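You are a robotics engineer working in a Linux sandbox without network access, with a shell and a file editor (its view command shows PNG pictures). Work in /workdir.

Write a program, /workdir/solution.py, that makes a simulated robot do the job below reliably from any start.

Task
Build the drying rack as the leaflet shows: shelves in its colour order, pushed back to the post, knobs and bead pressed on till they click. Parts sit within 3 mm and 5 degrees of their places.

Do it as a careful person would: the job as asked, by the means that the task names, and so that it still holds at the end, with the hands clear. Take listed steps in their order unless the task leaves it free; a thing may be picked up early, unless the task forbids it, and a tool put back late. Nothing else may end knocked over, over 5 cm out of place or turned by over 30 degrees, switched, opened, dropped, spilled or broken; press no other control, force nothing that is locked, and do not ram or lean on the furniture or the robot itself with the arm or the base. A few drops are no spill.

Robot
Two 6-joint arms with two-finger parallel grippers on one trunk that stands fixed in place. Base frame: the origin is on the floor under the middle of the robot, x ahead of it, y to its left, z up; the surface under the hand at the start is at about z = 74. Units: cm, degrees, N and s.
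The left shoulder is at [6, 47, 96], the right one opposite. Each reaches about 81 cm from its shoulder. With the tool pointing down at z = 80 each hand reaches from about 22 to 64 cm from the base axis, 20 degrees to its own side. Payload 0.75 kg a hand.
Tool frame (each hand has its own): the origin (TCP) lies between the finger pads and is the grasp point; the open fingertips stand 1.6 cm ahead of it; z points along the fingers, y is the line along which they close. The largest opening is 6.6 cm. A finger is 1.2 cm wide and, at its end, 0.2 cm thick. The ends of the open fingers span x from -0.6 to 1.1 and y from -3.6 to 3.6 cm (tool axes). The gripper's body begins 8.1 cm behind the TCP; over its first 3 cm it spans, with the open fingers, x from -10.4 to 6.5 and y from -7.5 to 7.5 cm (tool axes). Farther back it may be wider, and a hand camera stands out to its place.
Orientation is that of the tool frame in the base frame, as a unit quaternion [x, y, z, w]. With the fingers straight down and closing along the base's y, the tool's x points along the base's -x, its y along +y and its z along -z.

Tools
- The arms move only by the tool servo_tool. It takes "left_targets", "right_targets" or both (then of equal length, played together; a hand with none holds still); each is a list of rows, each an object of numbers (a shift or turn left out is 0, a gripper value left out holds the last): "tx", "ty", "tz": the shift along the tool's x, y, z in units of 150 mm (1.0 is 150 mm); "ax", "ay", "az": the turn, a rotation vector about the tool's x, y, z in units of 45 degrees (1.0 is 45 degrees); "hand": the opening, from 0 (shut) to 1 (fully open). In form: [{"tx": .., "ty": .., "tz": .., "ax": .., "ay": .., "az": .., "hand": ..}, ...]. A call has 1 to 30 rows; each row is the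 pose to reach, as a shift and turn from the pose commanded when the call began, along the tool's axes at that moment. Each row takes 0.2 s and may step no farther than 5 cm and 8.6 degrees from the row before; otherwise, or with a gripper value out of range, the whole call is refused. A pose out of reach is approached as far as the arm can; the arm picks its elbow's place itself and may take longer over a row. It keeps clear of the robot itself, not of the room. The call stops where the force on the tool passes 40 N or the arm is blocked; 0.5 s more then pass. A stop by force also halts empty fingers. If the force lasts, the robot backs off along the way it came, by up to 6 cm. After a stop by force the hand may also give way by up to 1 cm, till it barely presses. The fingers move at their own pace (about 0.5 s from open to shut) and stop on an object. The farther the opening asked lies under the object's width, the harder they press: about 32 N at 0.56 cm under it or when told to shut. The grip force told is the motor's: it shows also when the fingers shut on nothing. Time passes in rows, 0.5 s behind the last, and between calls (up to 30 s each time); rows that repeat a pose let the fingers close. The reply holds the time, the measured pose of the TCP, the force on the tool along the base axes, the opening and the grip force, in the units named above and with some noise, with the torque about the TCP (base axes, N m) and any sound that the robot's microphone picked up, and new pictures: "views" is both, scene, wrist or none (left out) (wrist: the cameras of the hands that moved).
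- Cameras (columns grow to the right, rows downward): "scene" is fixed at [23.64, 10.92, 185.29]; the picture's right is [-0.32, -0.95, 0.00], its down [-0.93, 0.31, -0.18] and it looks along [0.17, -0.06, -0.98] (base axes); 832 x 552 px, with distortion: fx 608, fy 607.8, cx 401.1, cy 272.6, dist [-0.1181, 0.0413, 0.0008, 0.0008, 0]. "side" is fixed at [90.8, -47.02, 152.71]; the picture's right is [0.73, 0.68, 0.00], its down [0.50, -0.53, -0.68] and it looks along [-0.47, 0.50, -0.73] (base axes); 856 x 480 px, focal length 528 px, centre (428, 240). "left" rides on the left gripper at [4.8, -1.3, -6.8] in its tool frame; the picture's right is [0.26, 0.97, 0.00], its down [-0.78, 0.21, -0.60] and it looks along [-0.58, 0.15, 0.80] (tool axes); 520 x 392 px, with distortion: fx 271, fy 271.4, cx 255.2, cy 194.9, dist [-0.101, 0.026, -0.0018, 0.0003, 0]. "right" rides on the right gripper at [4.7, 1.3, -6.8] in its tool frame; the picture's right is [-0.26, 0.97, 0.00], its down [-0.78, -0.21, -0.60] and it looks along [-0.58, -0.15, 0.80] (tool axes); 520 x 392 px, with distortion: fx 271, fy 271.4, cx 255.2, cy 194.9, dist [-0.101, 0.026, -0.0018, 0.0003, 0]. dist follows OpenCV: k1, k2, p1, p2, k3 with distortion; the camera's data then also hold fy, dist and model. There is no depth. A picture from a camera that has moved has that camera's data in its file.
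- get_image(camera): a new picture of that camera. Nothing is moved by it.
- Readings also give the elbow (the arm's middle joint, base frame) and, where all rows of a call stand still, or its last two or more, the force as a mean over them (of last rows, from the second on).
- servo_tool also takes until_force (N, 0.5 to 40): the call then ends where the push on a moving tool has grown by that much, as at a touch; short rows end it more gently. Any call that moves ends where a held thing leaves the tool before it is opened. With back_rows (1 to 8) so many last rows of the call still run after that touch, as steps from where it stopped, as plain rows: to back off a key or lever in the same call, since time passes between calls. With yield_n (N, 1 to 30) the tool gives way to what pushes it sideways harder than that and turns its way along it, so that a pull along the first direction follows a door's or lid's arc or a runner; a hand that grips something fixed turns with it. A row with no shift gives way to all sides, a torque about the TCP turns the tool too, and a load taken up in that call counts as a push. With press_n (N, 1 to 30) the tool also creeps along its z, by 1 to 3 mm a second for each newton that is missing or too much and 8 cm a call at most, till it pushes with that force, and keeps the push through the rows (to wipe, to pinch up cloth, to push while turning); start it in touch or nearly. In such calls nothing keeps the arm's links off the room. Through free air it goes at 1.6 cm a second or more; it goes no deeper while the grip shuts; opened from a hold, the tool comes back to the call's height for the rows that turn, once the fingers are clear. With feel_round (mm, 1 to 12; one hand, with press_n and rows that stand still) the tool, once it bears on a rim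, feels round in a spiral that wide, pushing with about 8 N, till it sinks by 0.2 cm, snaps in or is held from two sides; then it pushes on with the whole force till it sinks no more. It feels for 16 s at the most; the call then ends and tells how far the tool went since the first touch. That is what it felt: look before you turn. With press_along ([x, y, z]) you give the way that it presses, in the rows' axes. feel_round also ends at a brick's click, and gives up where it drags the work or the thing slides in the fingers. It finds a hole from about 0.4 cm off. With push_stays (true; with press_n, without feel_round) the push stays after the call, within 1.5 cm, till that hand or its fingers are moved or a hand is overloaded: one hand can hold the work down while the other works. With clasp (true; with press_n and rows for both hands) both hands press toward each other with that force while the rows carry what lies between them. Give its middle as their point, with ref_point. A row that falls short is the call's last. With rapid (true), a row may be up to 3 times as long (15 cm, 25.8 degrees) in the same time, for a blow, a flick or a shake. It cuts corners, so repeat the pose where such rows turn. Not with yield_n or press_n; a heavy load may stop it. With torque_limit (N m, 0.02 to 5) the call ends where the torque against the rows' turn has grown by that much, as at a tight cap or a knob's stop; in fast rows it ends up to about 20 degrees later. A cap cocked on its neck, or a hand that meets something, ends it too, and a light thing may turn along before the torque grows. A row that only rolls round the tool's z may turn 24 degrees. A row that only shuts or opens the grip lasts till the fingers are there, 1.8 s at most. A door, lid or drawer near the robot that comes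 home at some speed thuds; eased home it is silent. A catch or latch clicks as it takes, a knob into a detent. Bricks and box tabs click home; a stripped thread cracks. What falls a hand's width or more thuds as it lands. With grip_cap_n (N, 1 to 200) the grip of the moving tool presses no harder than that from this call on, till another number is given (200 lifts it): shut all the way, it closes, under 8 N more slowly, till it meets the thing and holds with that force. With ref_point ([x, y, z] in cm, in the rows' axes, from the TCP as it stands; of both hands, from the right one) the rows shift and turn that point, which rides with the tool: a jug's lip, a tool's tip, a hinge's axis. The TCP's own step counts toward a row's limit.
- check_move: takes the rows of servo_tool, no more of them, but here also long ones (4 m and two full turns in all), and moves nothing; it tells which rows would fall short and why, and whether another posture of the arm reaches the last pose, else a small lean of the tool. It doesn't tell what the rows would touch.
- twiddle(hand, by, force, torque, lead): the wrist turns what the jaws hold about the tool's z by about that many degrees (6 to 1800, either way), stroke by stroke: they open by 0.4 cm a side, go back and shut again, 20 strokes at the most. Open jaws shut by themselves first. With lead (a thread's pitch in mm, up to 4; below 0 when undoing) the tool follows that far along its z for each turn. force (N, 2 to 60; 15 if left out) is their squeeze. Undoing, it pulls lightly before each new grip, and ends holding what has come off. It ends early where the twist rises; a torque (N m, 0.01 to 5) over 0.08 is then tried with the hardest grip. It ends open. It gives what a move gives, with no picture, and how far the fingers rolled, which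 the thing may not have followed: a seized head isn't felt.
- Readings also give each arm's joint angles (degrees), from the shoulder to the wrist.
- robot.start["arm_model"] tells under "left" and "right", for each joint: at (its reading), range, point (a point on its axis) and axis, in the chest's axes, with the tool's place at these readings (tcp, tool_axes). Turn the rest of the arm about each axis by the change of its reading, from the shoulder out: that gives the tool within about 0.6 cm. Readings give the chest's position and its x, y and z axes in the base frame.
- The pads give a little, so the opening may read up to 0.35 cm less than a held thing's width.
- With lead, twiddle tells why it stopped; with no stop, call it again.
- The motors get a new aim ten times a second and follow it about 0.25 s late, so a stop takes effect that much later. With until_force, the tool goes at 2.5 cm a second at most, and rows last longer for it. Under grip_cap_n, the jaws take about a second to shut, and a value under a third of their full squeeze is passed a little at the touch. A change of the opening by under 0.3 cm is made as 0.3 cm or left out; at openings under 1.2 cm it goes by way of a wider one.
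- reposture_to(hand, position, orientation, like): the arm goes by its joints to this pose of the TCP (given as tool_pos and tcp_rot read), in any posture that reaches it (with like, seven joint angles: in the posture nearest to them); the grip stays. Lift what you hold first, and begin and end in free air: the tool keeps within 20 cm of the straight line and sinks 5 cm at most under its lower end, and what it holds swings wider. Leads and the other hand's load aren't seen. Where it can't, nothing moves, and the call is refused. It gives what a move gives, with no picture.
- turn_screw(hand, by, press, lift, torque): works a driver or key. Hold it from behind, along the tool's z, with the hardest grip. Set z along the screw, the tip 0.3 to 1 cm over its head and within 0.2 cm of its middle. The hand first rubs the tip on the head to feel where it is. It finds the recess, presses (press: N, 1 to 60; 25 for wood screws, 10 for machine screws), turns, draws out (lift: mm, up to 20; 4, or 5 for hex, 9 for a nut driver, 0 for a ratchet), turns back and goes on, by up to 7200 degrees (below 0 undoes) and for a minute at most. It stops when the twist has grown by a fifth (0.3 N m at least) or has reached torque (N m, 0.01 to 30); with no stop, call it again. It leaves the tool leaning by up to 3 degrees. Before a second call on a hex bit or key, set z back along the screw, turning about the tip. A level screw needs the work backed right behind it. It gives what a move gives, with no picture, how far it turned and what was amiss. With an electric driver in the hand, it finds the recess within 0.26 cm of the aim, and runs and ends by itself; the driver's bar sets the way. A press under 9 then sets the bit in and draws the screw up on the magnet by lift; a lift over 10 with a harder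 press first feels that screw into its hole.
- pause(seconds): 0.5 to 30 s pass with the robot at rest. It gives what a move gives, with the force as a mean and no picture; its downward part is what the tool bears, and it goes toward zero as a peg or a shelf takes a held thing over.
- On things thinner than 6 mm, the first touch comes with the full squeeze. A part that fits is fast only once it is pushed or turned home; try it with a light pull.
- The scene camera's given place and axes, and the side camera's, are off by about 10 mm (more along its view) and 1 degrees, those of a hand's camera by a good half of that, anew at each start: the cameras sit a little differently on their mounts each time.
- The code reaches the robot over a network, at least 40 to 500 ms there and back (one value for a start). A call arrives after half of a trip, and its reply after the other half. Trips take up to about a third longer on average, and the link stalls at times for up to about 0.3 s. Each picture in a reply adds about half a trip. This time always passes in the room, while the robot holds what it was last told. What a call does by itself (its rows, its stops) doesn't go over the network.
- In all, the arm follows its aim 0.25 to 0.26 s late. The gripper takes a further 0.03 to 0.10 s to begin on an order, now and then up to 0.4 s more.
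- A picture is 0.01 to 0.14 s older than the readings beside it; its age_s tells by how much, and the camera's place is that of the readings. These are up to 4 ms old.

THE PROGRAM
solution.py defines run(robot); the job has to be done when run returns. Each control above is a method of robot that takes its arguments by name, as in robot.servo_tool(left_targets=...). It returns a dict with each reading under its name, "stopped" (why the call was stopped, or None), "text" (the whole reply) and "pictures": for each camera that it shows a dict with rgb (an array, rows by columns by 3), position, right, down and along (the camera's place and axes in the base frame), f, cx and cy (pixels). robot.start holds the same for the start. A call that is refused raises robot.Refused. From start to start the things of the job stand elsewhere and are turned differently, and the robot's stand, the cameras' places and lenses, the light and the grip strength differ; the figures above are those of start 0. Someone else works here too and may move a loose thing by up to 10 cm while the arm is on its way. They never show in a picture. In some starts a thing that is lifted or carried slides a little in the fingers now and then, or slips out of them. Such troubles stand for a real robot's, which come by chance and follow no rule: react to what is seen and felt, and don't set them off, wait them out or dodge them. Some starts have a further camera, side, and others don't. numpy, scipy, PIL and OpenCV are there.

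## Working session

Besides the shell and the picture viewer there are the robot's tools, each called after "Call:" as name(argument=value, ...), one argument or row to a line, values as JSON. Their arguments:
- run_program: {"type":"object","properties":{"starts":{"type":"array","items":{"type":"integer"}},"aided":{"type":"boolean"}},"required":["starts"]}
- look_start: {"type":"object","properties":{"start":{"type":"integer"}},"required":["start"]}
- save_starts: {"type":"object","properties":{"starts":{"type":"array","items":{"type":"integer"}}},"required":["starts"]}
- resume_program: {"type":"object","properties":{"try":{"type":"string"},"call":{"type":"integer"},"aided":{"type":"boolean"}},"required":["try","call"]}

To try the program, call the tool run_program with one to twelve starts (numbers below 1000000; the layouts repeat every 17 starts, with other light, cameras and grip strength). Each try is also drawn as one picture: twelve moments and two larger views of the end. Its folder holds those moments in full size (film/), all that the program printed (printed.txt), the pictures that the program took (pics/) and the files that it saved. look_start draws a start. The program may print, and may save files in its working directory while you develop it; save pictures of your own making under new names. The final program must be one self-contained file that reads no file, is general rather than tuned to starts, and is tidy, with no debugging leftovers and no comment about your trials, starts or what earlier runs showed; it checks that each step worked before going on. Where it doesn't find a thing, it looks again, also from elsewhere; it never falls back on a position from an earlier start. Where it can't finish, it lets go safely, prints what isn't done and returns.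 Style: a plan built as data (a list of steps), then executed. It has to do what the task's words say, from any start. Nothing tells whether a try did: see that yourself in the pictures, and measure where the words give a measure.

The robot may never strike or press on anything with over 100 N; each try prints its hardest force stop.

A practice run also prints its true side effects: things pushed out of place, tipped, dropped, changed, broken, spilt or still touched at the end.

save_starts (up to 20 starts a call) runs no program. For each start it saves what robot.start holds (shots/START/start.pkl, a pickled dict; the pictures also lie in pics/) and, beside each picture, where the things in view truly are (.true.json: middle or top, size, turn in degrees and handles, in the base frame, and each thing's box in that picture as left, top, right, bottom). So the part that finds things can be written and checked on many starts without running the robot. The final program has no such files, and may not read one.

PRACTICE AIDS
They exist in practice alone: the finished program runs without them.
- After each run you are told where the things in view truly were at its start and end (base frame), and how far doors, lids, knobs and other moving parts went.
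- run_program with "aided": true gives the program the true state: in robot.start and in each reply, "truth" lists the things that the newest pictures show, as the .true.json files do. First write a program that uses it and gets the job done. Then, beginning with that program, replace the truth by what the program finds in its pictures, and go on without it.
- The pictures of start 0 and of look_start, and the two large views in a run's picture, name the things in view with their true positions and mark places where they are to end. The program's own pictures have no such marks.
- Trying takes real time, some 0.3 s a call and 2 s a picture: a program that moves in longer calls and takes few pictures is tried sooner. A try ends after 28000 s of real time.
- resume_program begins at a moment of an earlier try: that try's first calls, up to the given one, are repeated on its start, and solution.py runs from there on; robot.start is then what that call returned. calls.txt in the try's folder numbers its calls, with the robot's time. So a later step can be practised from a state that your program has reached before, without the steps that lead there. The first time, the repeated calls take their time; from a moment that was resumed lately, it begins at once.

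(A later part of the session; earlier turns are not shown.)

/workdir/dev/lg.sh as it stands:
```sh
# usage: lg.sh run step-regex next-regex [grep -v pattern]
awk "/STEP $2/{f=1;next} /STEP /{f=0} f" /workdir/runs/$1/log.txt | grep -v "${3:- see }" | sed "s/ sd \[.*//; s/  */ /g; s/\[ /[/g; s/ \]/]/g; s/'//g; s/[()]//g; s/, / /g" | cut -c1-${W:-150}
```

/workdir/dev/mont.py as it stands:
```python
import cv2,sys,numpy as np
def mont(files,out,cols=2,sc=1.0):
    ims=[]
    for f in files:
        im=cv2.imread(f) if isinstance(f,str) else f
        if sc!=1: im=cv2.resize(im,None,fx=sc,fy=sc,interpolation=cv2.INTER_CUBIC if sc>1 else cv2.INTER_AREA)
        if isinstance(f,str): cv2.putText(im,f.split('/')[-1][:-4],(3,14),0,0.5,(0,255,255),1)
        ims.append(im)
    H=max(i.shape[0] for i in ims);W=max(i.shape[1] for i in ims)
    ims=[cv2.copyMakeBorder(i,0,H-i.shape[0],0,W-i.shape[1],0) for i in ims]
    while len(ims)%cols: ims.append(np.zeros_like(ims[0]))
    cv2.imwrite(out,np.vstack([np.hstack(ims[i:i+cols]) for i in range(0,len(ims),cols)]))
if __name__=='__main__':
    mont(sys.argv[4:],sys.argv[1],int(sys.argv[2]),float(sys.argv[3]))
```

View /workdir/v/m.jpg

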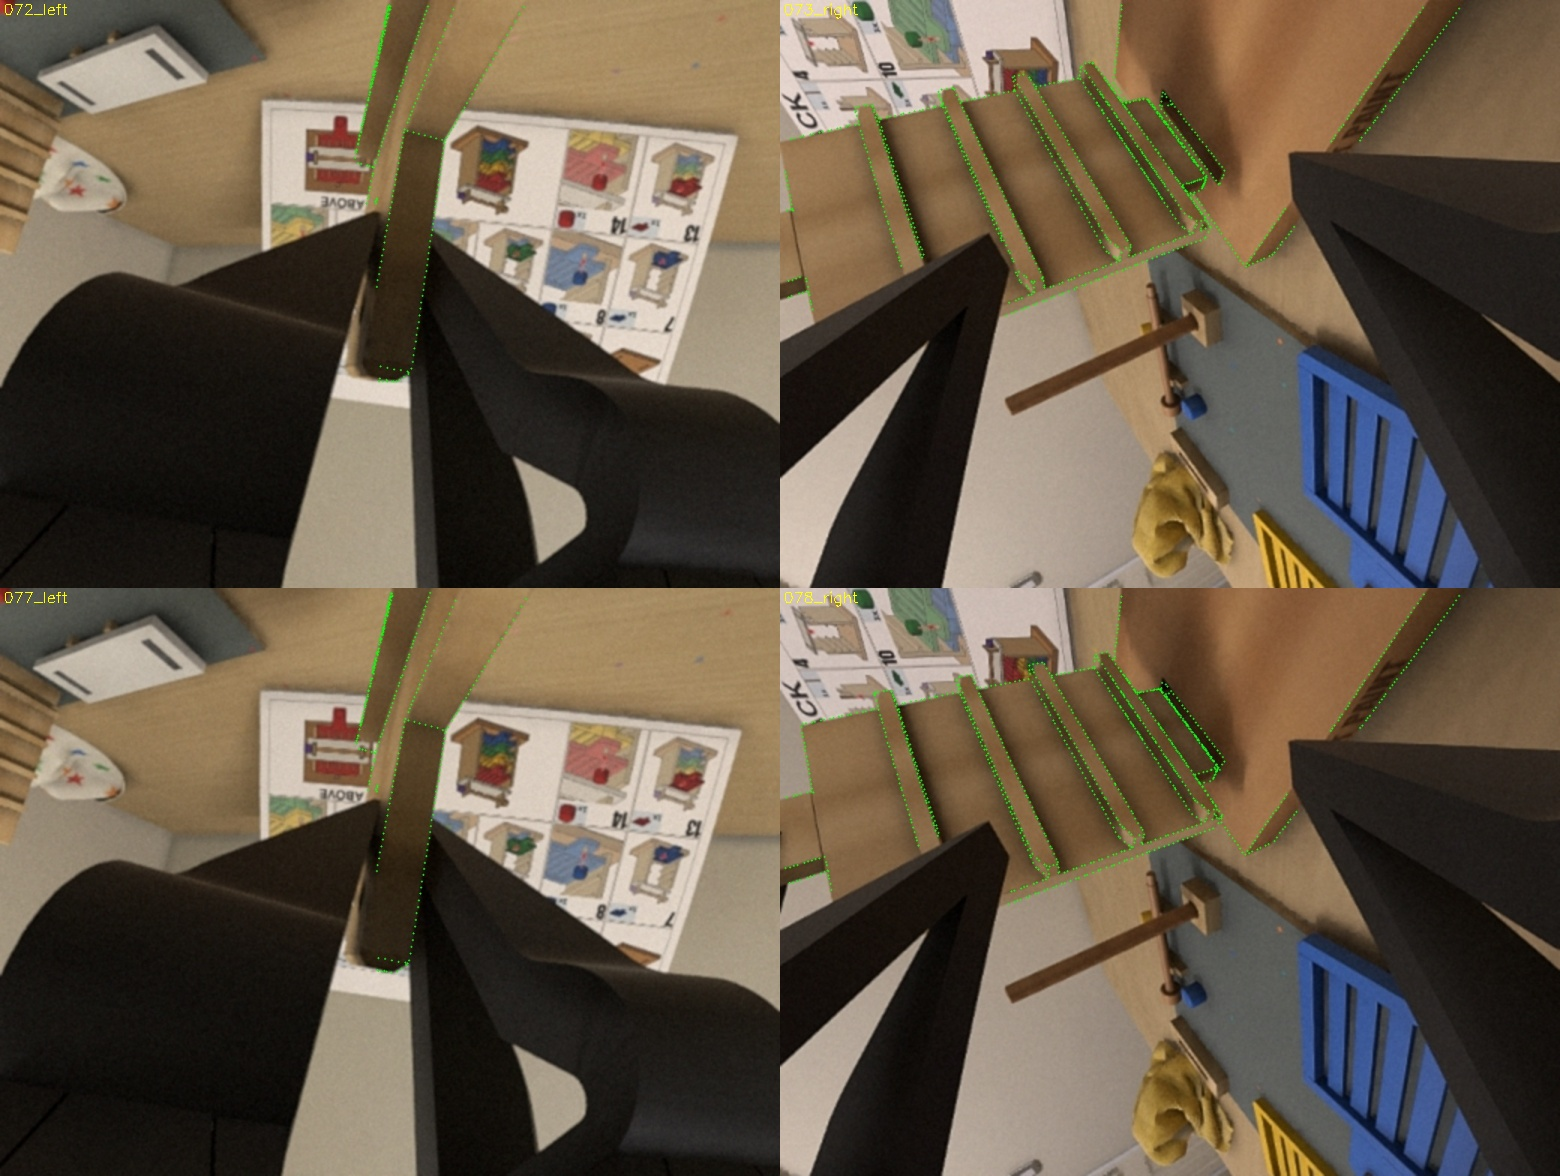

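```bash
cd /workdir && python - <<'EOF'
import cv2,numpy as np,glob
fs=['057','073','078','105']
rows=[]
for f in fs:
    im=cv2.imread(f'runs/036_start57/ov/{f}_right.jpg')
    rows.append(cv2.resize(im[40:380,380:680],None,fx=1.7,fy=1.7,interpolation=cv2.INTER_CUBIC))
cv2.imwrite('v/m.jpg',np.vstack([np.hstack(rows[:2]),np.hstack(rows[2:])]))
EOF
ls runs/036_start57/pics | head -30
```

```text
000_left.json
000_left.png
000_right.json
000_right.png
000_scene.json
000_scene.png
000_side.json
000_side.png
004_scene.json
004_scene.png
007_left.json
007_left.png
011_right.json
011_right.png
013_scene.json
013_scene.png
016_right.json
016_right.png
027_right.json
027_right.png
033_right.json
033_right.png
036_right.json
036_right.png
046_right.json
046_right.png
052_right.json
052_right.png
054_left.json
054_left.png
```

View /workdir/v/m.jpg

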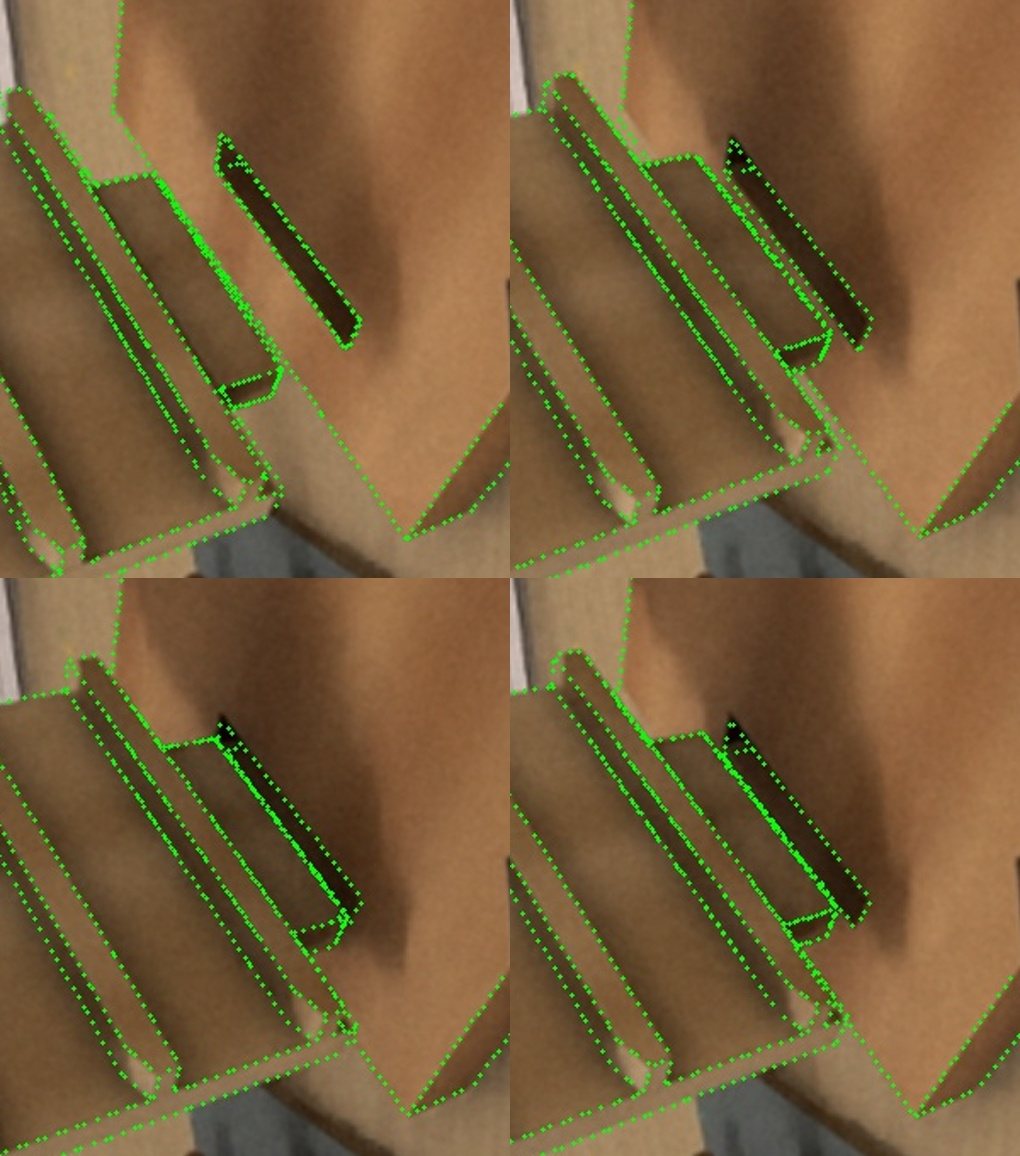

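```bash
cd /workdir && W=110 bash dev/lg.sh 036_start57 "right panel" | grep -v "wiggled" | awk 'NR<32 || /TROUBLE|!|choice|grip/' ; echo; W=130 bash dev/lg.sh 036_start58 "post" XXX | head -50
```

```text
 322 651.8 note choice right panel right cost 0.1 grip 11 stops 2
 327 665.4 miss take [0.14 0.05 0.11]
 329 668.1 note grip right panel 0.87 for 0.86 force 33.1
 335 679.6 nose 3.19 [1.17 1.04 0.] [1.6 -2.07 3.72] [-5.3 -5.7 -2.1] lean 0.00
 335 679.6 note peck right panel 1.6 [0. 0.] mouth [0. 0. 0.]
 338 684.9 nose 2.09 [0.04 0.17 -0.] [0.47 -0.33 0.04] [1.5 1.2 2.6] lean 0.00
 339 689.5 nose 1.58 [-0.29 0.53 0.] [0.8 0.64 -0.11] [7.6 4.8 16.3] lean 0.00
 342 693.9 nose 1.63 [0.12 0.18 -0.] [0.43 -0.24 -0.17] [7.1 5.5 12.2] lean 0.00
 342 693.9 note peck right panel 1.6 [0. 0.] mouth [0. 0. 0.]
 345 699.4 nose 2.20 [-0.04 0.04 0.] [0.17 -0.11 -0.06] [1.4 3.0 1.9] lean 0.00
 346 703.9 nose 1.56 [-0.21 0.47 -0.] [0.43 0.41 -0.32] [8.6 5.3 15.5] lean 0.00
 349 708.2 nose 1.58 [0.04 0.12 0.] [-0.5 0.03 -0.26] [-6.0 -6.7 1.1] lean 0.00
 349 708.2 note peck right panel 1.6 [0. 0.] mouth [0. 0. 0.]
 352 713.7 nose 2.13 [0.1 0.01 -0.] [-0.01 -0.12 0.05] [1.9 1.8 2.0] lean 0.00
 353 718.0 nose 1.55 [-0.26 0.29 0.] [0.28 0.59 -0.09] [6.0 6.1 15.4] lean 0.00
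 356 722.5 nose 1.58 [0.06 -0.01 -0.] [-0.49 0.26 0.14] [5.6 4.2 9.5] lean 0.00
 356 722.5 note peck right panel 1.6 [0.1 0.] mouth [0. 0. 0.]
 359 728.2 nose 2.03 [-0.07 -0.03 -0.] [-0.11 0.09 -0.12] [0.4 1.8 1.9] lean 0.00
 360 732.5 nose 1.58 [-0.41 0.3 -0.] [0.43 0.69 -0.17] [5.5 6.4 14.6] lean 0.00
 363 736.9 nose 1.58 [-0.12 -0.02 0.] [-0.43 0.63 -0.05] [-2.1 -3.1 4.7] lean 0.00
 363 736.9 note peck right panel 1.6 [-0.05 0.09] mouth [0. 0. 0.]
 366 742.4 nose 2.15 [-0.1 0.02 0.] [-0.14 0.16 -0.13] [-1.5 -0.5 0.6] lean 0.00
 367 746.7 nose 1.60 [-0.41 0.47 -0.] [0.52 0.6 -0.13] [5.0 4.0 11.8] lean 0.00
 370 751.1 nose 1.59 [-0.03 0.2 -0.] [-0.37 0.07 0.04] [-3.6 -4.8 2.5] lean 0.00
 370 751.1 note peck right panel 1.6 [-0.05 -0.09] mouth [0. 0. 0.]
 373 756.8 nose 2.14 [0.14 0.01 -0.] [-0.16 -0.22 -0.21] [1.5 1.4 2.2] lean 0.00
 374 761.5 nose 1.58 [-0.21 0.53 -0.] [0.67 0.67 0.08] [6.7 5.7 14.6] lean 0.00
 377 765.9 nose 1.59 [0.21 0.12 0.] [-0.45 0.05 0.44] [-0.9 -1.9 6.1] lean 0.00
 377 765.9 note peck right panel 1.6 [0.05 0.09] mouth [0. 0. 0.]
 380 771.4 nose 2.23 [-0.06 -0.1 0.] [-0.4 0.07 -0.12] [1.0 2.1 3.3] lean 0.00
 381 775.5 nose 1.59 [-0.41 0.2 -0.] [0.23 0.56 -0.02] [4.5 3.8 9.9] lean 0.00
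 440 893.6 TROUBLE the right panel does not go in
 557 1130.8 TROUBLE the right panel does not go in
 569 1153.7 TROUBLE the right panel is not where it was
 601 1229.9 TROUBLE the right panel cannot be found
 631 1303.1 TROUBLE the right panel cannot be found
 661 1378.6 TROUBLE the right panel cannot be found
 690 1451.1 TROUBLE the right panel cannot be found
 719 1522.7 TROUBLE the right panel cannot be found

 107 225.0 note choice post left cost 6.7 grip 7 stops 2
 109 233.0 see left post sup 0.87 n 111 far 17 sur 0 [0.02 0.01 0.02 -0.08 0.15 0.27]
 115 242.5 miss take [0.02 0.13 -0.11]
 117 245.1 note grip post 1.08 for 1.19 force 28.7
 119 247.2 see left post sup 0.93 n 115 far 13 sur 0 [0.05 0.05 0.05 -0.42 0.03 0.15]
 121 249.2 see left post sup 0.92 n 115 far 13 sur 0 [0. 0.02 0.01 -0.24 -0.02 0.01]
 124 257.1 see left base sup 0.54 n 552 far 20 sur 4 [0.11 0.22 0.27 -0.08 0.35 -0.11]
 124 257.1 see left post sup 0.71 n 115 far 13 sur 4 [-0.07 0.04 0.12 -0.34 -0.17 -0.23]
 124 257.1 see left nose sup 0.56 n 40 far 19 sur 2 [-0.11 0.05 0.16 -0.6 -0.4 -0.54]
 125 257.1 see right base sup 0.60 n 657 far 20 sur 1 [0.01 -0.03 0.04 0.1 0.04 0.11]
 125 257.1 see right post sup 0.94 n 74 far 25 sur 2 [0.18 0.04 -0.02 0.17 0.28 0.34]
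 125 257.1 see right mouth sup 0.96 n 41 far 32 sur 1 [-0.04 0.01 0.05 0.03 -0.03 -0.]
 125 257.1 see right nose sup 0.98 n 41 far 29 sur 1 [0.03 0.03 0.03 -0.02 0.08 0.13]
 125 257.1 nose 4.81 [-0.08 -0.17 0.] [-0.41 -0.21 -0.42] [-10.3 9.2 -2.9] lean 0.00
 125 257.1 note peck post 1.8 [0. 0.] mouth [0.04 0.02 0.]
 127 261.9 see left base sup 0.58 n 473 far 18 sur 3 [0.04 -0.05 -0.09 0.08 0.06 0.03]
 127 261.9 see left post sup 0.68 n 112 far 14 sur 9 [0.04 0.02 0.19 -0.34 0.09 0.22]
 127 261.9 see left nose sup 0.56 n 37 far 18 sur 21 [-0.06 -0.09 -0.42 0.75 0.04 -0.09]
 128 261.9 see right base sup 0.60 n 659 far 20 sur 1 [-0.02 -0.02 0.02 0.12 0.02 0.09]
 128 261.9 see right post sup 0.96 n 65 far 28 sur 1 [0.01 -0.02 0.01 0.14 0.08 0.14]
 128 261.9 see right nose sup 0.94 n 41 far 31 sur 1 [0.01 -0.01 0.01 -0.01 -0.08 -0.16]
 128 261.9 nose 1.85 [0.04 -0.17 0.] [-0.34 0.3 -0.22] [13.6 -10.8 0.6] lean 0.00
 130 267.3 see left base sup 0.58 n 482 far 18 sur 0 [-0.01 0.01 -0.02 0.04 0.02 -0.03]
 130 267.3 see left post sup 0.71 n 114 far 13 sur 3 [0.12 -0.02 0.18 -0.33 0.25 0.59]
 130 267.3 see left nose sup 0.51 n 40 far 19 sur 15 [0.02 0.05 0.22 -0.47 -0.02 0.04]
 131 267.3 see right base sup 0.60 n 655 far 20 sur 0 [-0. -0.01 0.02 0.06 0.01 0.03]
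 131 267.3 see right post sup 0.93 n 64 far 28 sur 0 [0.06 -0.01 0.01 0.13 0.15 0.25]
 131 267.3 see right nose sup 0.83 n 41 far 31 sur 1 [0.03 0.01 0.01 0. 0.02 0.05]
 131 267.3 nose 2.11 [-0.26 0.15 -0.] [-0.1 0.44 -0.02] [13.4 -12.0 0.4] lean 0.00
 133 272.5 see left base sup 0.58 n 497 far 18 sur 1 [0. 0.01 -0.04 0.16 0.09 0.03]
 133 272.5 see left post sup 0.69 n 116 far 14 sur 6 [0.11 -0.01 0.24 -0.5 0.28 0.57]
 133 272.5 see left nose sup 0.53 n 40 far 19 sur 17 [-0.06 -0.06 -0.26 0.48 -0.01 -0.12]
 134 272.5 see right base sup 0.59 n 656 far 20 sur 0 [-0. 0. 0.02 0.02 -0.04 0.03]
 134 272.5 see right post sup 0.91 n 66 far 27 sur 1 [0.08 0.02 0.02 0.14 0.17 0.35]
 134 272.5 see right nose sup 0.91 n 41 far 31 sur 39 [0.02 -0.23 -0.08 0.23 0.14 0.24]
 134 272.5 nose 2.38 [0.11 -0.15 0.] [-0.34 -0.14 -0.16] [14.4 -12.6 0.8] lean 0.00
 135 276.7 nose 1.96 [0.3 -0. -0.] [0.05 -0.49 -0.16] [13.4 -11.8 3.1] lean 0.00
 136 281.0 note wiggled
 137 281.0 see left base sup 0.56 n 492 far 18 sur 2 [0.02 -0.05 -0.02 0.22 -0.03 -0.07]
 137 281.0 see left post sup 0.65 n 116 far 14 sur 5 [0.1 -0.02 0.24 -0.58 0.23 0.55]
 137 281.0 see left nose sup 0.54 n 40 far 19 sur 9 [-0.01 -0.08 -0.39 0.77 0.02 -0.1]
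 138 281.0 see right base sup 0.59 n 663 far 20 sur 1 [-0.04 -0.01 0.02 0.02 -0.01 0.]
 138 281.0 see right post sup 0.89 n 64 far 28 sur 1 [0.06 -0.03 0.01 0.17 0.15 0.27]
 138 281.0 see right nose sup 0.75 n 41 far 31 sur 11 [0.06 -0.09 -0.02 0.17 0.33 0.7]
 138 281.0 nose 1.97 [0.22 -0.12 0.] [-0.45 -0.04 0.12] [-5.0 5.1 4.0] lean 0.00
 138 281.0 note peck post 1.8 [0. 0.] mouth [0.05 0.04 0.01]
 140 286.6 see left base sup 0.58 n 512 far 18 sur 1 [-0.03 -0.03 -0.04 0.21 0.01 -0.04]
 140 286.6 see left post sup 0.73 n 115 far 13 sur 1 [0.15 -0.05 0.21 -0.5 0.33 0.73]
 140 286.6 see left nose sup 0.43 n 41 far 19 sur 3 [-0.02 -0.03 -0.16 0.25 -0.12 -0.35]
 141 286.6 see right base sup 0.58 n 662 far 20 sur 1 [-0.02 0.01 0.02 0.02 0.01 0.01]
```

```bash
cd /workdir && sed -n 1,150p src/d_view.py
```

```text
# ---------------------------------------------------------------- pictures


def camera_pose(picture):
    R = np.c_[picture["right"], picture["down"], picture["along"]]
    u, _, vt = np.linalg.svd(R)
    return pose(picture["position"], u @ vt)


def sample(image, uv):
    """Bilinear samples of an image at an array of pixel positions."""
    shape = uv.shape[:-1]
    uv = uv.reshape(shape[0], -1, 2).astype(np.float32)
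    out = cv2.remap(image, uv, None, cv2.INTER_LINEAR, borderMode=cv2.BORDER_REPLICATE)
    return out.reshape(shape + image.shape[2:])


class View:
    """One picture: its lens, and how well lines at given places fit its edges."""

    BINS = 8

    def __init__(self, picture):
        self.rgb = np.asarray(picture["rgb"])
        self.size = np.array(self.rgb.shape[1::-1])
        self.focal = np.array([picture["f"], picture.get("fy", picture["f"])])
        self.middle = np.array([picture["cx"], picture["cy"]]) + PIXEL_ORIGIN
        self.dist = np.array(picture.get("dist", np.zeros(5)), float)
        image = cv2.GaussianBlur(self.rgb.astype(np.float32), (0, 0), 0.7)
        self.image = image
        level = cv2.GaussianBlur(image.mean(2), (0, 0), 2.5)[..., None] + 25
        mix = np.array([[1, 1, 1], [2.4, -2.4, 0], [1.1, 1.1, -2.2]], np.float32) / 3
        colour = image @ mix.T
        self.slope = np.dstack([cv2.Scharr(colour, -1, 1, 0) / 32, cv2.Scharr(colour, -1, 0, 1) / 32])
        self.level = level[..., 0]
        self.maps = {}

    def project(self, P):
        """Pixels of points in the camera's frame."""
        k1, k2, p1, p2, k3 = self.dist
        z = np.maximum(P[..., 2], 0.05)
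        x, y = P[..., 0] / z, P[..., 1] / z
        r2 = np.minimum(x * x + y * y, 4.0)
        k = 1 + r2 * (k1 + r2 * (k2 + r2 * k3))
        return np.stack([x * k + 2 * p1 * x * y + p2 * (r2 + 2 * x * x),
                         y * k + p1 * (r2 + 2 * y * y) + 2 * p2 * x * y], -1) * self.focal + self.middle

    def rays(self, uv):
        """Directions in the camera's frame of pixels, scaled to a depth of 1."""
        uv = np.asarray(uv, float)
        P = np.ones(uv.shape[:-1] + (3,))
        P[..., :2] = (uv - self.middle) / self.focal
        for _ in range(8):
            P[..., :2] += (uv - self.project(P)) / self.focal
        return P

    def shows(self, P, border=3):
        uv = self.project(P)
        return (P[..., 2] > 1) & (uv > border).all(-1) & (uv < self.size - 1 - border).all(-1)

    def lines(self, P, tangents, pivot):
        """Pixels and normals of edge points, and how they move as their body is nudged about a pivot."""
        uv = self.project(P)
        D = np.stack([self.project(P + e * 1e-3) - uv for e in np.eye(3)], -1) * 1e3
        along = np.einsum("nij,nj->ni", D, tangents)
        normal = np.c_[-along[:, 1], along[:, 0]] / (np.linalg.norm(along, axis=1)[:, None] + 1e-9)
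        J = np.concatenate([D, np.cross((P - pivot)[:, None], D)], 2)
        return uv, normal, J, np.linalg.norm(along, axis=1)

    def edge_map(self, blur):
        """For each direction, how near each pixel is to an edge that runs that way."""
        if blur not in self.maps:
            gx, gy = self.slope[..., :3], self.slope[..., 3:]
            xx, xy, yy = [np.einsum("ijk,ijk->ij", a, b) for a, b in ((gx, gx), (gx, gy), (gy, gy))]
            size = cv2.sqrt(xx + yy) / self.level
            size = size * size / (size * size + WEAK_EDGE ** 2 * 2)
            angle = cv2.phase(xx - yy, 2 * xy)
            grow = cv2.getStructuringElement(cv2.MORPH_ELLIPSE, (2 * blur - 1, 2 * blur - 1))
            maps = []
            for k in range(self.BINS):
                m = size * np.maximum(np.cos(angle - np.float32(2 * np.pi * k / self.BINS)), 0) ** 2
                maps.append(cv2.GaussianBlur(cv2.dilate(m, grow), (0, 0), blur * 0.6))
            self.maps[blur] = np.array(maps)
        return self.maps[blur]

    def crossings(self, uv, normal, reach):
        """The edges met along each normal: their distances and strengths (0 to 1)."""
        steps = np.arange(-reach - 1, reach + 2)
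        tangent = np.c_[normal[:, 1], -normal[:, 0]]
        grid = uv[:, None] + steps[None, :, None] * normal[:, None]
        slope = sum(sample(self.slope, grid + k * tangent[:, None]) for k in (-1.2, 0, 1.2)) / 3
        across = np.linalg.norm(slope[..., :3] * normal[:, None, :1] + slope[..., 3:] * normal[:, None, 1:], axis=2)
        along = np.linalg.norm(slope[..., :3] * tangent[:, None, :1] + slope[..., 3:] * tangent[:, None, 1:], axis=2)
        a, b, c = across[:, :-2], across[:, 1:-1], across[:, 2:]
        peak = (b > a) & (b >= c)
        place = steps[1:-1] + np.where(peak, 0.5 * (a - c) / np.minimum(a - 2 * b + c, -1e-6), 0)
        size = np.maximum(b - 1.5 * along[:, 1:-1], 0) / sample(self.level, grid[:, 1:-1])
        strength = np.where(peak, size ** 2 / (size ** 2 + WEAK_EDGE ** 2), 0)
        best = np.argsort(-strength, axis=1)[:, :5]
        return np.take_along_axis(place, best, 1), np.take_along_axis(strength, best, 1)


PIXEL_ORIGIN = 0.0
WEAK_EDGE = 0.016


def visible_edges(view, shape, T, screens, spacing=4.0, limit=600):
    """The edge points of a shape at pose T (camera frame) that nothing hides, thinned out evenly.

    screens lists (shape, pose in the camera's frame, margin) of what may stand before it.
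    """
    eye = inv(T)[:3, 3]
    points, tangents = shape.outline(eye)
    P = apply(T, points)
    index = np.flatnonzero(view.shows(P))
    if len(index):
        pixels = np.linalg.norm(view.project(P[index] + tangents[index] @ T[:3, :3].T * EDGE_STEP)
                                - view.project(P[index]), axis=1)
        run = np.cumsum(pixels)
        spacing = max(min(spacing, run[-1] / 40), 1.0, run[-1] / (limit * 2.2))
        index = index[np.diff(np.floor(run / spacing), prepend=-1) > 0]
        index = index[~shape.hides(eye, points[index], -0.025)]
    for other, place, margin in screens:
        if len(index):
            back = inv(place)
            index = index[~other.hides(back[:3, 3], apply(back, P[index]), margin)]
    return points[index], tangents[index], index


@dataclass
class Match:
    """A shape fitted to a picture."""
    pose: np.ndarray
    information: np.ndarray
    support: float
    points: np.ndarray
    cost: float


def refine(view, points, tangents, T, prior, weight, widths):
    """Pull edge points onto the picture's edges; weight is the inverse covariance about the prior pose."""
    for width in widths:
        uv, normal, J, _ = view.lines(apply(T, points), tangents @ T[:3, :3].T, T[:3, 3])
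        J = np.einsum("ni,nij->nj", normal, J)
        place, strength = view.crossings(uv, normal, int(2.5 * width + 1.5))
        start, d = offset(prior, T), np.zeros(6)
        noise = (0.3 ** 2 + 0.2 * width ** 2) * max(1.0, len(points) / 25)
        for _ in range(4):
            near = strength * np.exp(-0.5 * ((place - (J @ d)[:, None]) / width) ** 2)
            share = near / (near.sum(1, keepdims=True) + 0.25)
```

```bash
cd /workdir && grep -l "feel_round\|yield_n\|press_n" dev/*.py src*/*.py runs/*/calls.txt 2>/dev/null | head -20; W=130 bash dev/lg.sh 036_start57 "right panel" XXX | sed -n 1,32p; python dev/mont.py v/m.jpg 2 0.75 runs/036_start57/ov/334_*.jpg runs/036_start57/ov/335_*.jpg runs/036_start57/ov/348_*.jpg runs/036_start57/ov/349_*.jpg
```

```text
dev/x7.py
 322 651.8 note choice right panel right cost 0.1 grip 11 stops 2
 324 659.4 see right right panel sup 0.57 n 712 far 16 sur 2 [0.29 0.02 -0.22 0.61 0.91 0.21]
 327 665.4 miss take [0.14 0.05 0.11]
 329 668.1 note grip right panel 0.87 for 0.86 force 33.1
 331 670.3 see right right panel sup 0.58 n 441 far 14 sur 1 [0.11 0.05 -0.15 0.28 0.02 0.53]
 334 679.6 see right base sup 0.64 n 493 far 24 sur 30 [0.24 -0.26 -0.55 0.46 -1.58 3.19]
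 334 679.6 see right right panel sup 0.57 n 432 far 14 sur 5 [0.04 0.19 -0.24 -0.27 0.1 -0.11]
 334 679.6 see right mouth sup 0.74 n 14 far 27 sur 38 [-0.75 0.31 -0.35 0.49 0.64 -1.18]
 334 679.6 see right nose sup 0.79 n 62 far 23 sur 0 [-0.03 0.01 0.01 -0.04 -0. -0.12]
 335 679.6 see left base sup 0.57 n 563 far 20 sur 16 [0.21 0.48 0.26 -0.13 -1.07 -1.15]
 335 679.6 see left right panel sup 0.55 n 474 far 20 sur 3 [-0.22 0. -0.09 0.26 -0.47 -0.15]
 335 679.6 see left mouth sup 0.81 n 40 far 26 sur 65 [-0.35 0.8 0.25 -0.19 -0.36 -0.75]
 335 679.6 see left nose sup 0.58 n 84 far 25 sur 4 [-0.02 0.01 0.02 -0.07 -0. 0.12]
 335 679.6 nose 3.19 [1.17 1.04 0.] [1.6 -2.07 3.72] [-5.3 -5.7 -2.1] lean 0.00
 335 679.6 note peck right panel 1.6 [0. 0.] mouth [0. 0. 0.]
 337 684.9 see right base sup 0.73 n 469 far 23 sur 2 [0.04 0.05 -0. -0.09 0.37 0.36]
 337 684.9 see right right panel sup 0.60 n 435 far 14 sur 2 [0.04 0.16 -0.25 -0.17 0.17 -0.]
 337 684.9 see right nose sup 0.92 n 61 far 23 sur 0 [0. 0. 0. -0.01 0.05 -0.08]
 338 684.9 see left base sup 0.58 n 535 far 20 sur 1 [0.02 -0.08 0.14 -0.02 -0.39 -0.3]
 338 684.9 see left right panel sup 0.46 n 498 far 20 sur 1 [-0.06 -0.03 -0.04 0.04 -0.15 -0.09]
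 338 684.9 see left nose sup 0.27 n 79 far 24 sur 25 [-0.01 0.16 0.08 -0.48 0.1 -0.08]
 338 684.9 nose 2.09 [0.04 0.17 -0.] [0.47 -0.33 0.04] [1.5 1.2 2.6] lean 0.00
 339 689.5 nose 1.58 [-0.29 0.53 0.] [0.8 0.64 -0.11] [7.6 4.8 16.3] lean 0.00
 340 693.9 note wiggled
 341 693.9 see right base sup 0.77 n 464 far 22 sur 13 [0.03 0.07 0.01 0.64 0.41 0.15]
 341 693.9 see right right panel sup 0.64 n 434 far 14 sur 9 [-0.09 0.12 -0.39 0.13 -0.24 -0.32]
 341 693.9 see right nose sup 0.91 n 62 far 23 sur 5 [-0.05 0.01 0.01 -0.01 -0.12 0.06]
 342 693.9 see left base sup 0.58 n 535 far 20 sur 2 [-0.02 -0.07 0.1 -0.05 -0.26 -0.23]
 342 693.9 see left right panel sup 0.46 n 516 far 20 sur 4 [-0.11 0.04 -0.12 0.32 -0.43 -0.37]
 342 693.9 see left nose sup 0.35 n 78 far 25 sur 11 [-0. -0.04 -0.02 -0.32 0.02 -0.11]
 342 693.9 nose 1.63 [0.12 0.18 -0.] [0.43 -0.24 -0.17] [7.1 5.5 12.2] lean 0.00
 342 693.9 note peck right panel 1.6 [0. 0.] mouth [0. 0. 0.]
```

View /workdir/v/m.jpg

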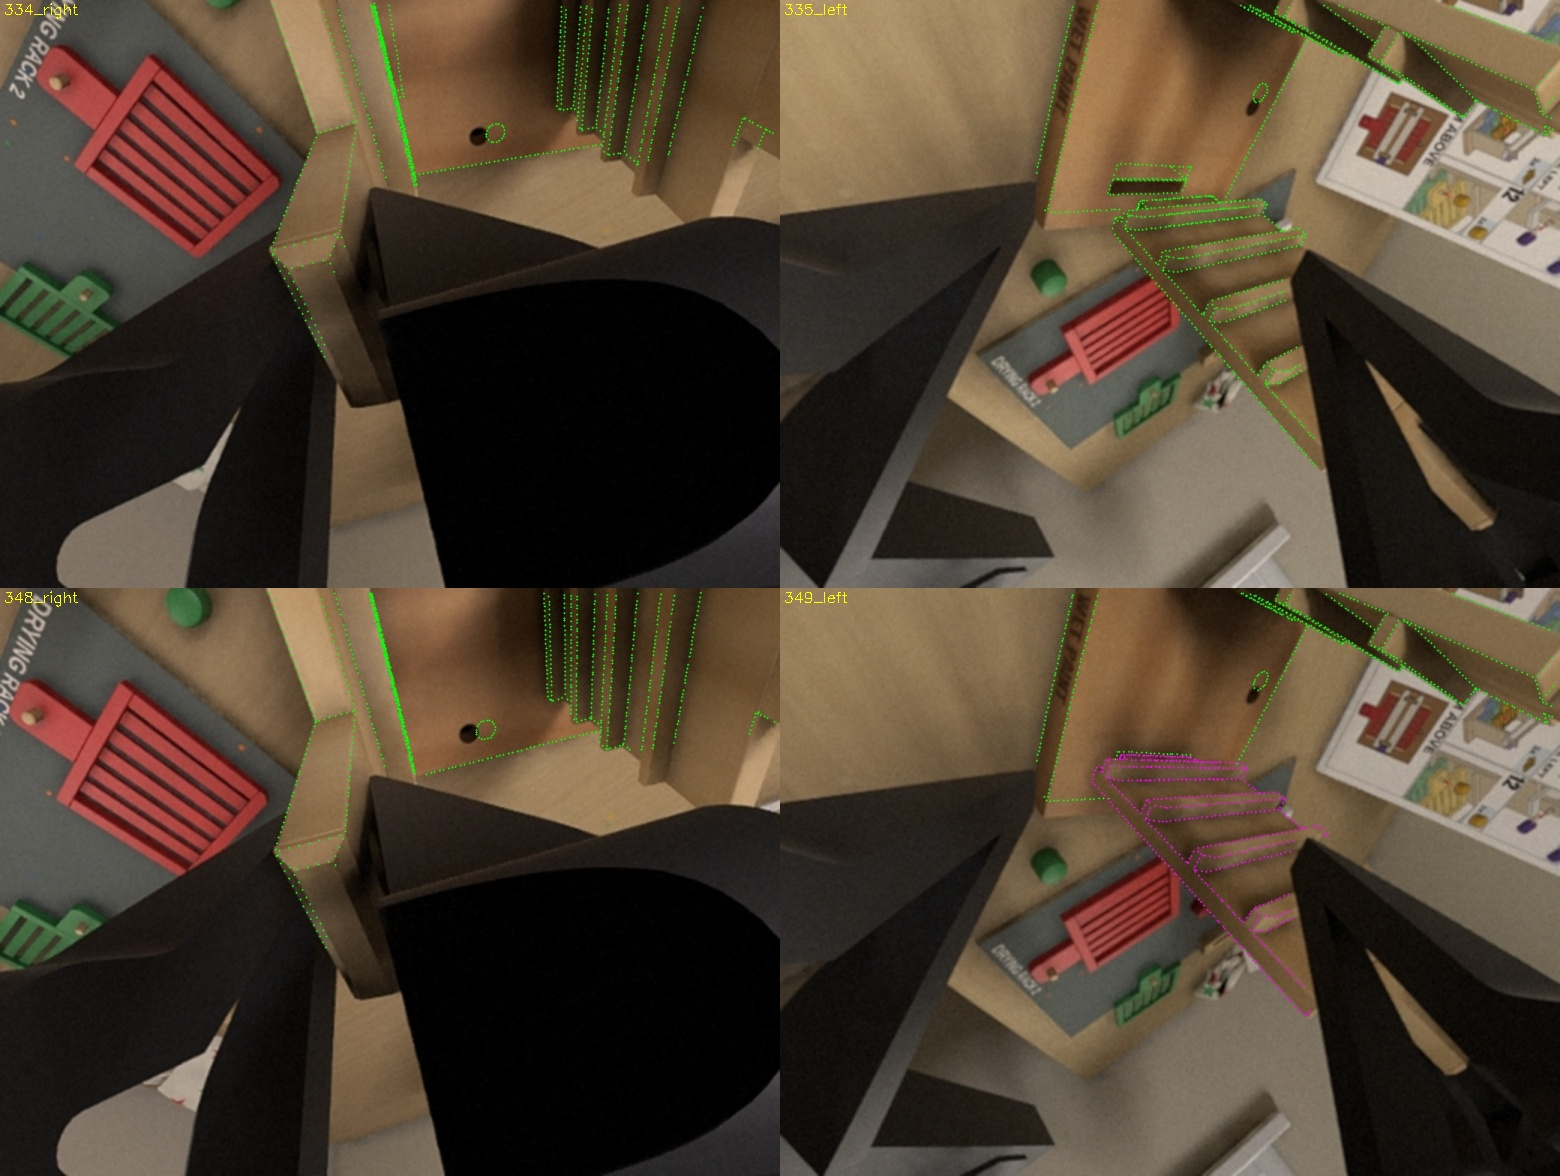

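```bash
cd /workdir && W=130 bash dev/lg.sh 036_start57 "left panel" XXX | grep -v "see left left\|see right left\|see right nose" | tail -62; cat dev/x7.py | head -30
```

```text
 254 520.2 nose 1.75 [0.11 -0.27 -0.] [-0.84 0.17 -0.26] [-3.4 2.1 3.2] lean 0.00
 254 520.2 note peck left panel 1.6 [0.18 0.] mouth [0.02 0.05 0.01]
 257 525.5 see right base sup 0.72 n 208 far 19 sur 1 [0. -0. -0.01 0.18 0.08 0.02]
 257 525.5 nose 2.23 [0.07 -0.21 -0.] [-0.08 -0.13 -0.07] [0.0 -1.4 2.6] lean 0.00
 258 529.4 nose 1.76 [0.08 0.17 -0.] [0.64 -0.18 -0.17] [0.0 -1.8 5.6] lean 0.00
 259 533.7 note wiggled
 261 533.7 see right base sup 0.73 n 168 far 18 sur 0 [0.01 0. 0. -0.03 -0.05 0.02]
 261 533.7 nose 1.75 [-0.05 -0.33 -0.] [-0.72 0.03 -0.04] [-4.7 6.2 2.3] lean 0.00
 261 533.7 note peck left panel 1.6 [-0.09 0.16] mouth [0.02 0.05 0.01]
 264 538.9 see right base sup 0.73 n 202 far 19 sur 0 [0.01 -0. 0. 0.01 -0.01 0.07]
 264 538.9 nose 2.15 [-0. 0.01 0.] [-0.33 -0.16 -0.22] [-0.5 -0.5 1.7] lean 0.00
 265 542.8 nose 1.76 [-0.09 0.51 0.] [0.81 0.14 -0.49] [2.7 -5.6 7.3] lean 0.00
 266 547.1 note wiggled
 268 547.1 see right base sup 0.72 n 177 far 19 sur 0 [0. -0. 0. -0. -0.02 0.03]
 268 547.1 nose 1.77 [-0.15 0.26 0.] [0. 0.45 -0.29] [-2.6 0.2 6.3] lean 0.00
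 268 547.1 note peck left panel 1.6 [-0.09 -0.16] mouth [0.02 0.05 0.01]
 271 552.4 see right base sup 0.71 n 190 far 19 sur 0 [0.01 -0. 0.01 0.01 -0.05 -0.01]
 271 552.4 nose 2.24 [0.12 -0.03 -0.] [-0.12 -0.03 -0.16] [0.5 -1.0 2.9] lean 0.00
 272 556.4 nose 1.74 [0.21 0.35 -0.] [0.61 -0.06 -0.22] [-0.5 -2.3 7.1] lean 0.00
 273 560.8 note wiggled
 275 560.8 see right base sup 0.75 n 167 far 18 sur 16 [-0.02 0.04 0.2 -0.01 -0.25 -0.35]
 275 560.8 nose 1.71 [0.28 0.19 -0.] [0.26 0.32 -0.19] [-4.8 6.1 3.8] lean 0.00
 275 560.8 note peck left panel 1.6 [0.09 0.16] mouth [0.02 0.05 0.01]
 278 565.8 see right base sup 0.68 n 211 far 19 sur 4 [0.02 -0.01 0.09 -0.24 -0.33 -0.16]
 278 565.8 nose 2.18 [-0.09 -0.05 0.] [0.06 -0.06 -0.06] [-0.5 -0.6 2.4] lean 0.00
 279 569.6 nose 1.77 [-0.02 0.28 0.] [0.65 -0.04 -0.17] [1.7 -3.1 7.0] lean 0.00
 280 573.9 note wiggled
 282 573.9 see right base sup 0.73 n 173 far 19 sur 6 [0.03 -0.05 -0.06 0.21 0.04 0.02]
 282 573.9 nose 1.78 [-0.16 -0.12 0.] [-0.45 -0.05 0.37] [-3.7 4.7 3.5] lean 0.00
 282 573.9 note peck left panel 1.6 [-0.18 0.] mouth [0.02 0.05 0.01]
 285 579.0 see right base sup 0.73 n 180 far 19 sur 1 [0.02 -0.02 -0.02 0.15 0.03 0.02]
 285 579.0 nose 2.18 [0.09 0.15 -0.] [-0.09 -0.1 -0.03] [0.1 -1.3 2.1] lean 0.00
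 286 582.8 nose 1.78 [0.16 0.56 0.] [0.84 -0.12 -0.21] [0.1 -1.9 6.6] lean 0.00
 287 587.3 note wiggled
 289 587.3 see right base sup 0.74 n 170 far 18 sur 0 [0.01 -0.02 -0.01 0.07 -0.03 0.]
 289 587.3 nose 1.78 [0.06 0.24 0.] [-0.16 0.18 -0.16] [-4.1 6.4 4.9] lean 0.00
 289 587.3 note peck left panel 1.6 [0.09 -0.16] mouth [0.02 0.05 0.01]
 292 592.3 see right base sup 0.73 n 172 far 19 sur 0 [0.01 0. -0.01 0.04 -0. 0.04]
 292 592.3 nose 2.04 [0.21 -0.28 -0.] [-0.21 -0.1 -0.03] [0.0 -1.8 1.8] lean 0.00
 293 596.1 nose 1.61 [0.24 -0.03 -0.] [0.25 -0.13 -0.25] [-1.3 -2.1 4.1] lean 0.00
 294 600.5 note wiggled
 296 600.5 see right base sup 0.78 n 131 far 18 sur 49 [0.03 0.1 0.14 -1.09 0.18 -0.67]
 296 600.5 nose 1.22 [0.79 -0.31 -0.] [-1.2 0.65 -0.88] [-4.6 7.2 -0.4] lean 0.00
 297 604.7 nose 0.43 [0.42 0.12 -0.] [0.67 -0.31 -0.04] [-0.7 -1.9 4.3] lean 0.00
 298 606.9 nose 0.40 [0.42 0.26 -0.] [0.89 -0.56 0.05] [0.5 -2.9 5.7] lean 0.00
 299 611.2 note wiggled
 301 611.2 see right base sup 0.83 n 139 far 18 sur 10 [0.01 0.14 0.1 0.26 0.55 -0.33]
 301 611.2 nose 0.43 [0.87 -0.35 -0.] [-1.17 -1.41 -0.56] [-2.1 4.3 0.7] lean 0.00
 302 615.7 nose 0.44 [0.76 0.39 -0.] [0.93 -0.92 -0.41] [0.5 -0.5 7.2] lean 0.00
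 303 620.1 note wiggled
 305 620.1 see right base sup 0.80 n 136 far 18 sur 84 [0.05 0.24 0.09 -1.34 0.68 -0.5]
 305 620.1 nose 0.43 [1. -0.29 -0.] [-1.81 -0.24 -0.26] [0.4 -2.6 4.8] lean 0.00
 306 624.5 nose 0.40 [0.92 0.5 -0.] [1.34 -0.9 -0.05] [0.9 -6.1 8.5] lean 0.00
 307 629.0 note wiggled
 309 629.0 see right base sup 0.77 n 147 far 18 sur 86 [-0.02 0.22 0.18 -1.38 1.04 -0.69]
 309 629.0 nose 0.42 [1. -0.34 -0.] [-1.59 -0.45 -0.26] [-2.6 2.5 1.7] lean 0.00
 312 634.8 see left base sup 0.61 n 321 far 13 sur 2 [0.04 0. -0.23 0.24 0.06 0.18]
 313 634.8 see right base sup 0.73 n 631 far 18 sur 3 [-0.03 0.04 -0.06 -0. 0.21 0.14]
 313 634.8 seat left panel [0.99 -0.26 0.39 -1.77 -0.41 -0.14]
 319 647.4 miss poke [-0.23 0.03 -0.46]
 322 651.8 see left base sup 0.57 n 183 far 13 sur 58 [-0.08 -0.19 -0.16 -0.53 3.91 -1.11]
 322 651.8 seat left panel [0.99 -0.26 0.02 -1.87 -0.42 -0.11]
from devrun import *
def run(robot):
    s=robot.start; hand=[h for h in SIDE if s[h+'_grip_width']<3][0]; T=tool_of(s,hand)
    tr=lambda r:[(x['name'][:5],x['centre'],x.get('yaw'),x.get('tilt')) for x in r['truth'] if x['name'] in('stop post','rack base','side panel')]
    print(s['time'],T[:3,3],tr(s))
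    r=robot.servo_tool(**{hand+'_targets':[{'tx':0.0}]*3},press_n=8,feel_round=4,press_along=[float(v) for v in T[:3,:3].T@-EZ])
    print([l for l in r['text'].split('\n') if not l.startswith((OTHER[hand],'chest','truth'))][:14]); print(tr(r))
```

```bash
cd /workdir && python dev/mont.py v/m.jpg 2 0.75 runs/036_start57/ov/292_right.jpg runs/036_start57/ov/296_right.jpg runs/036_start57/ov/309_right.jpg runs/036_start57/ov/313_right.jpg
```

```text
(no output)
```

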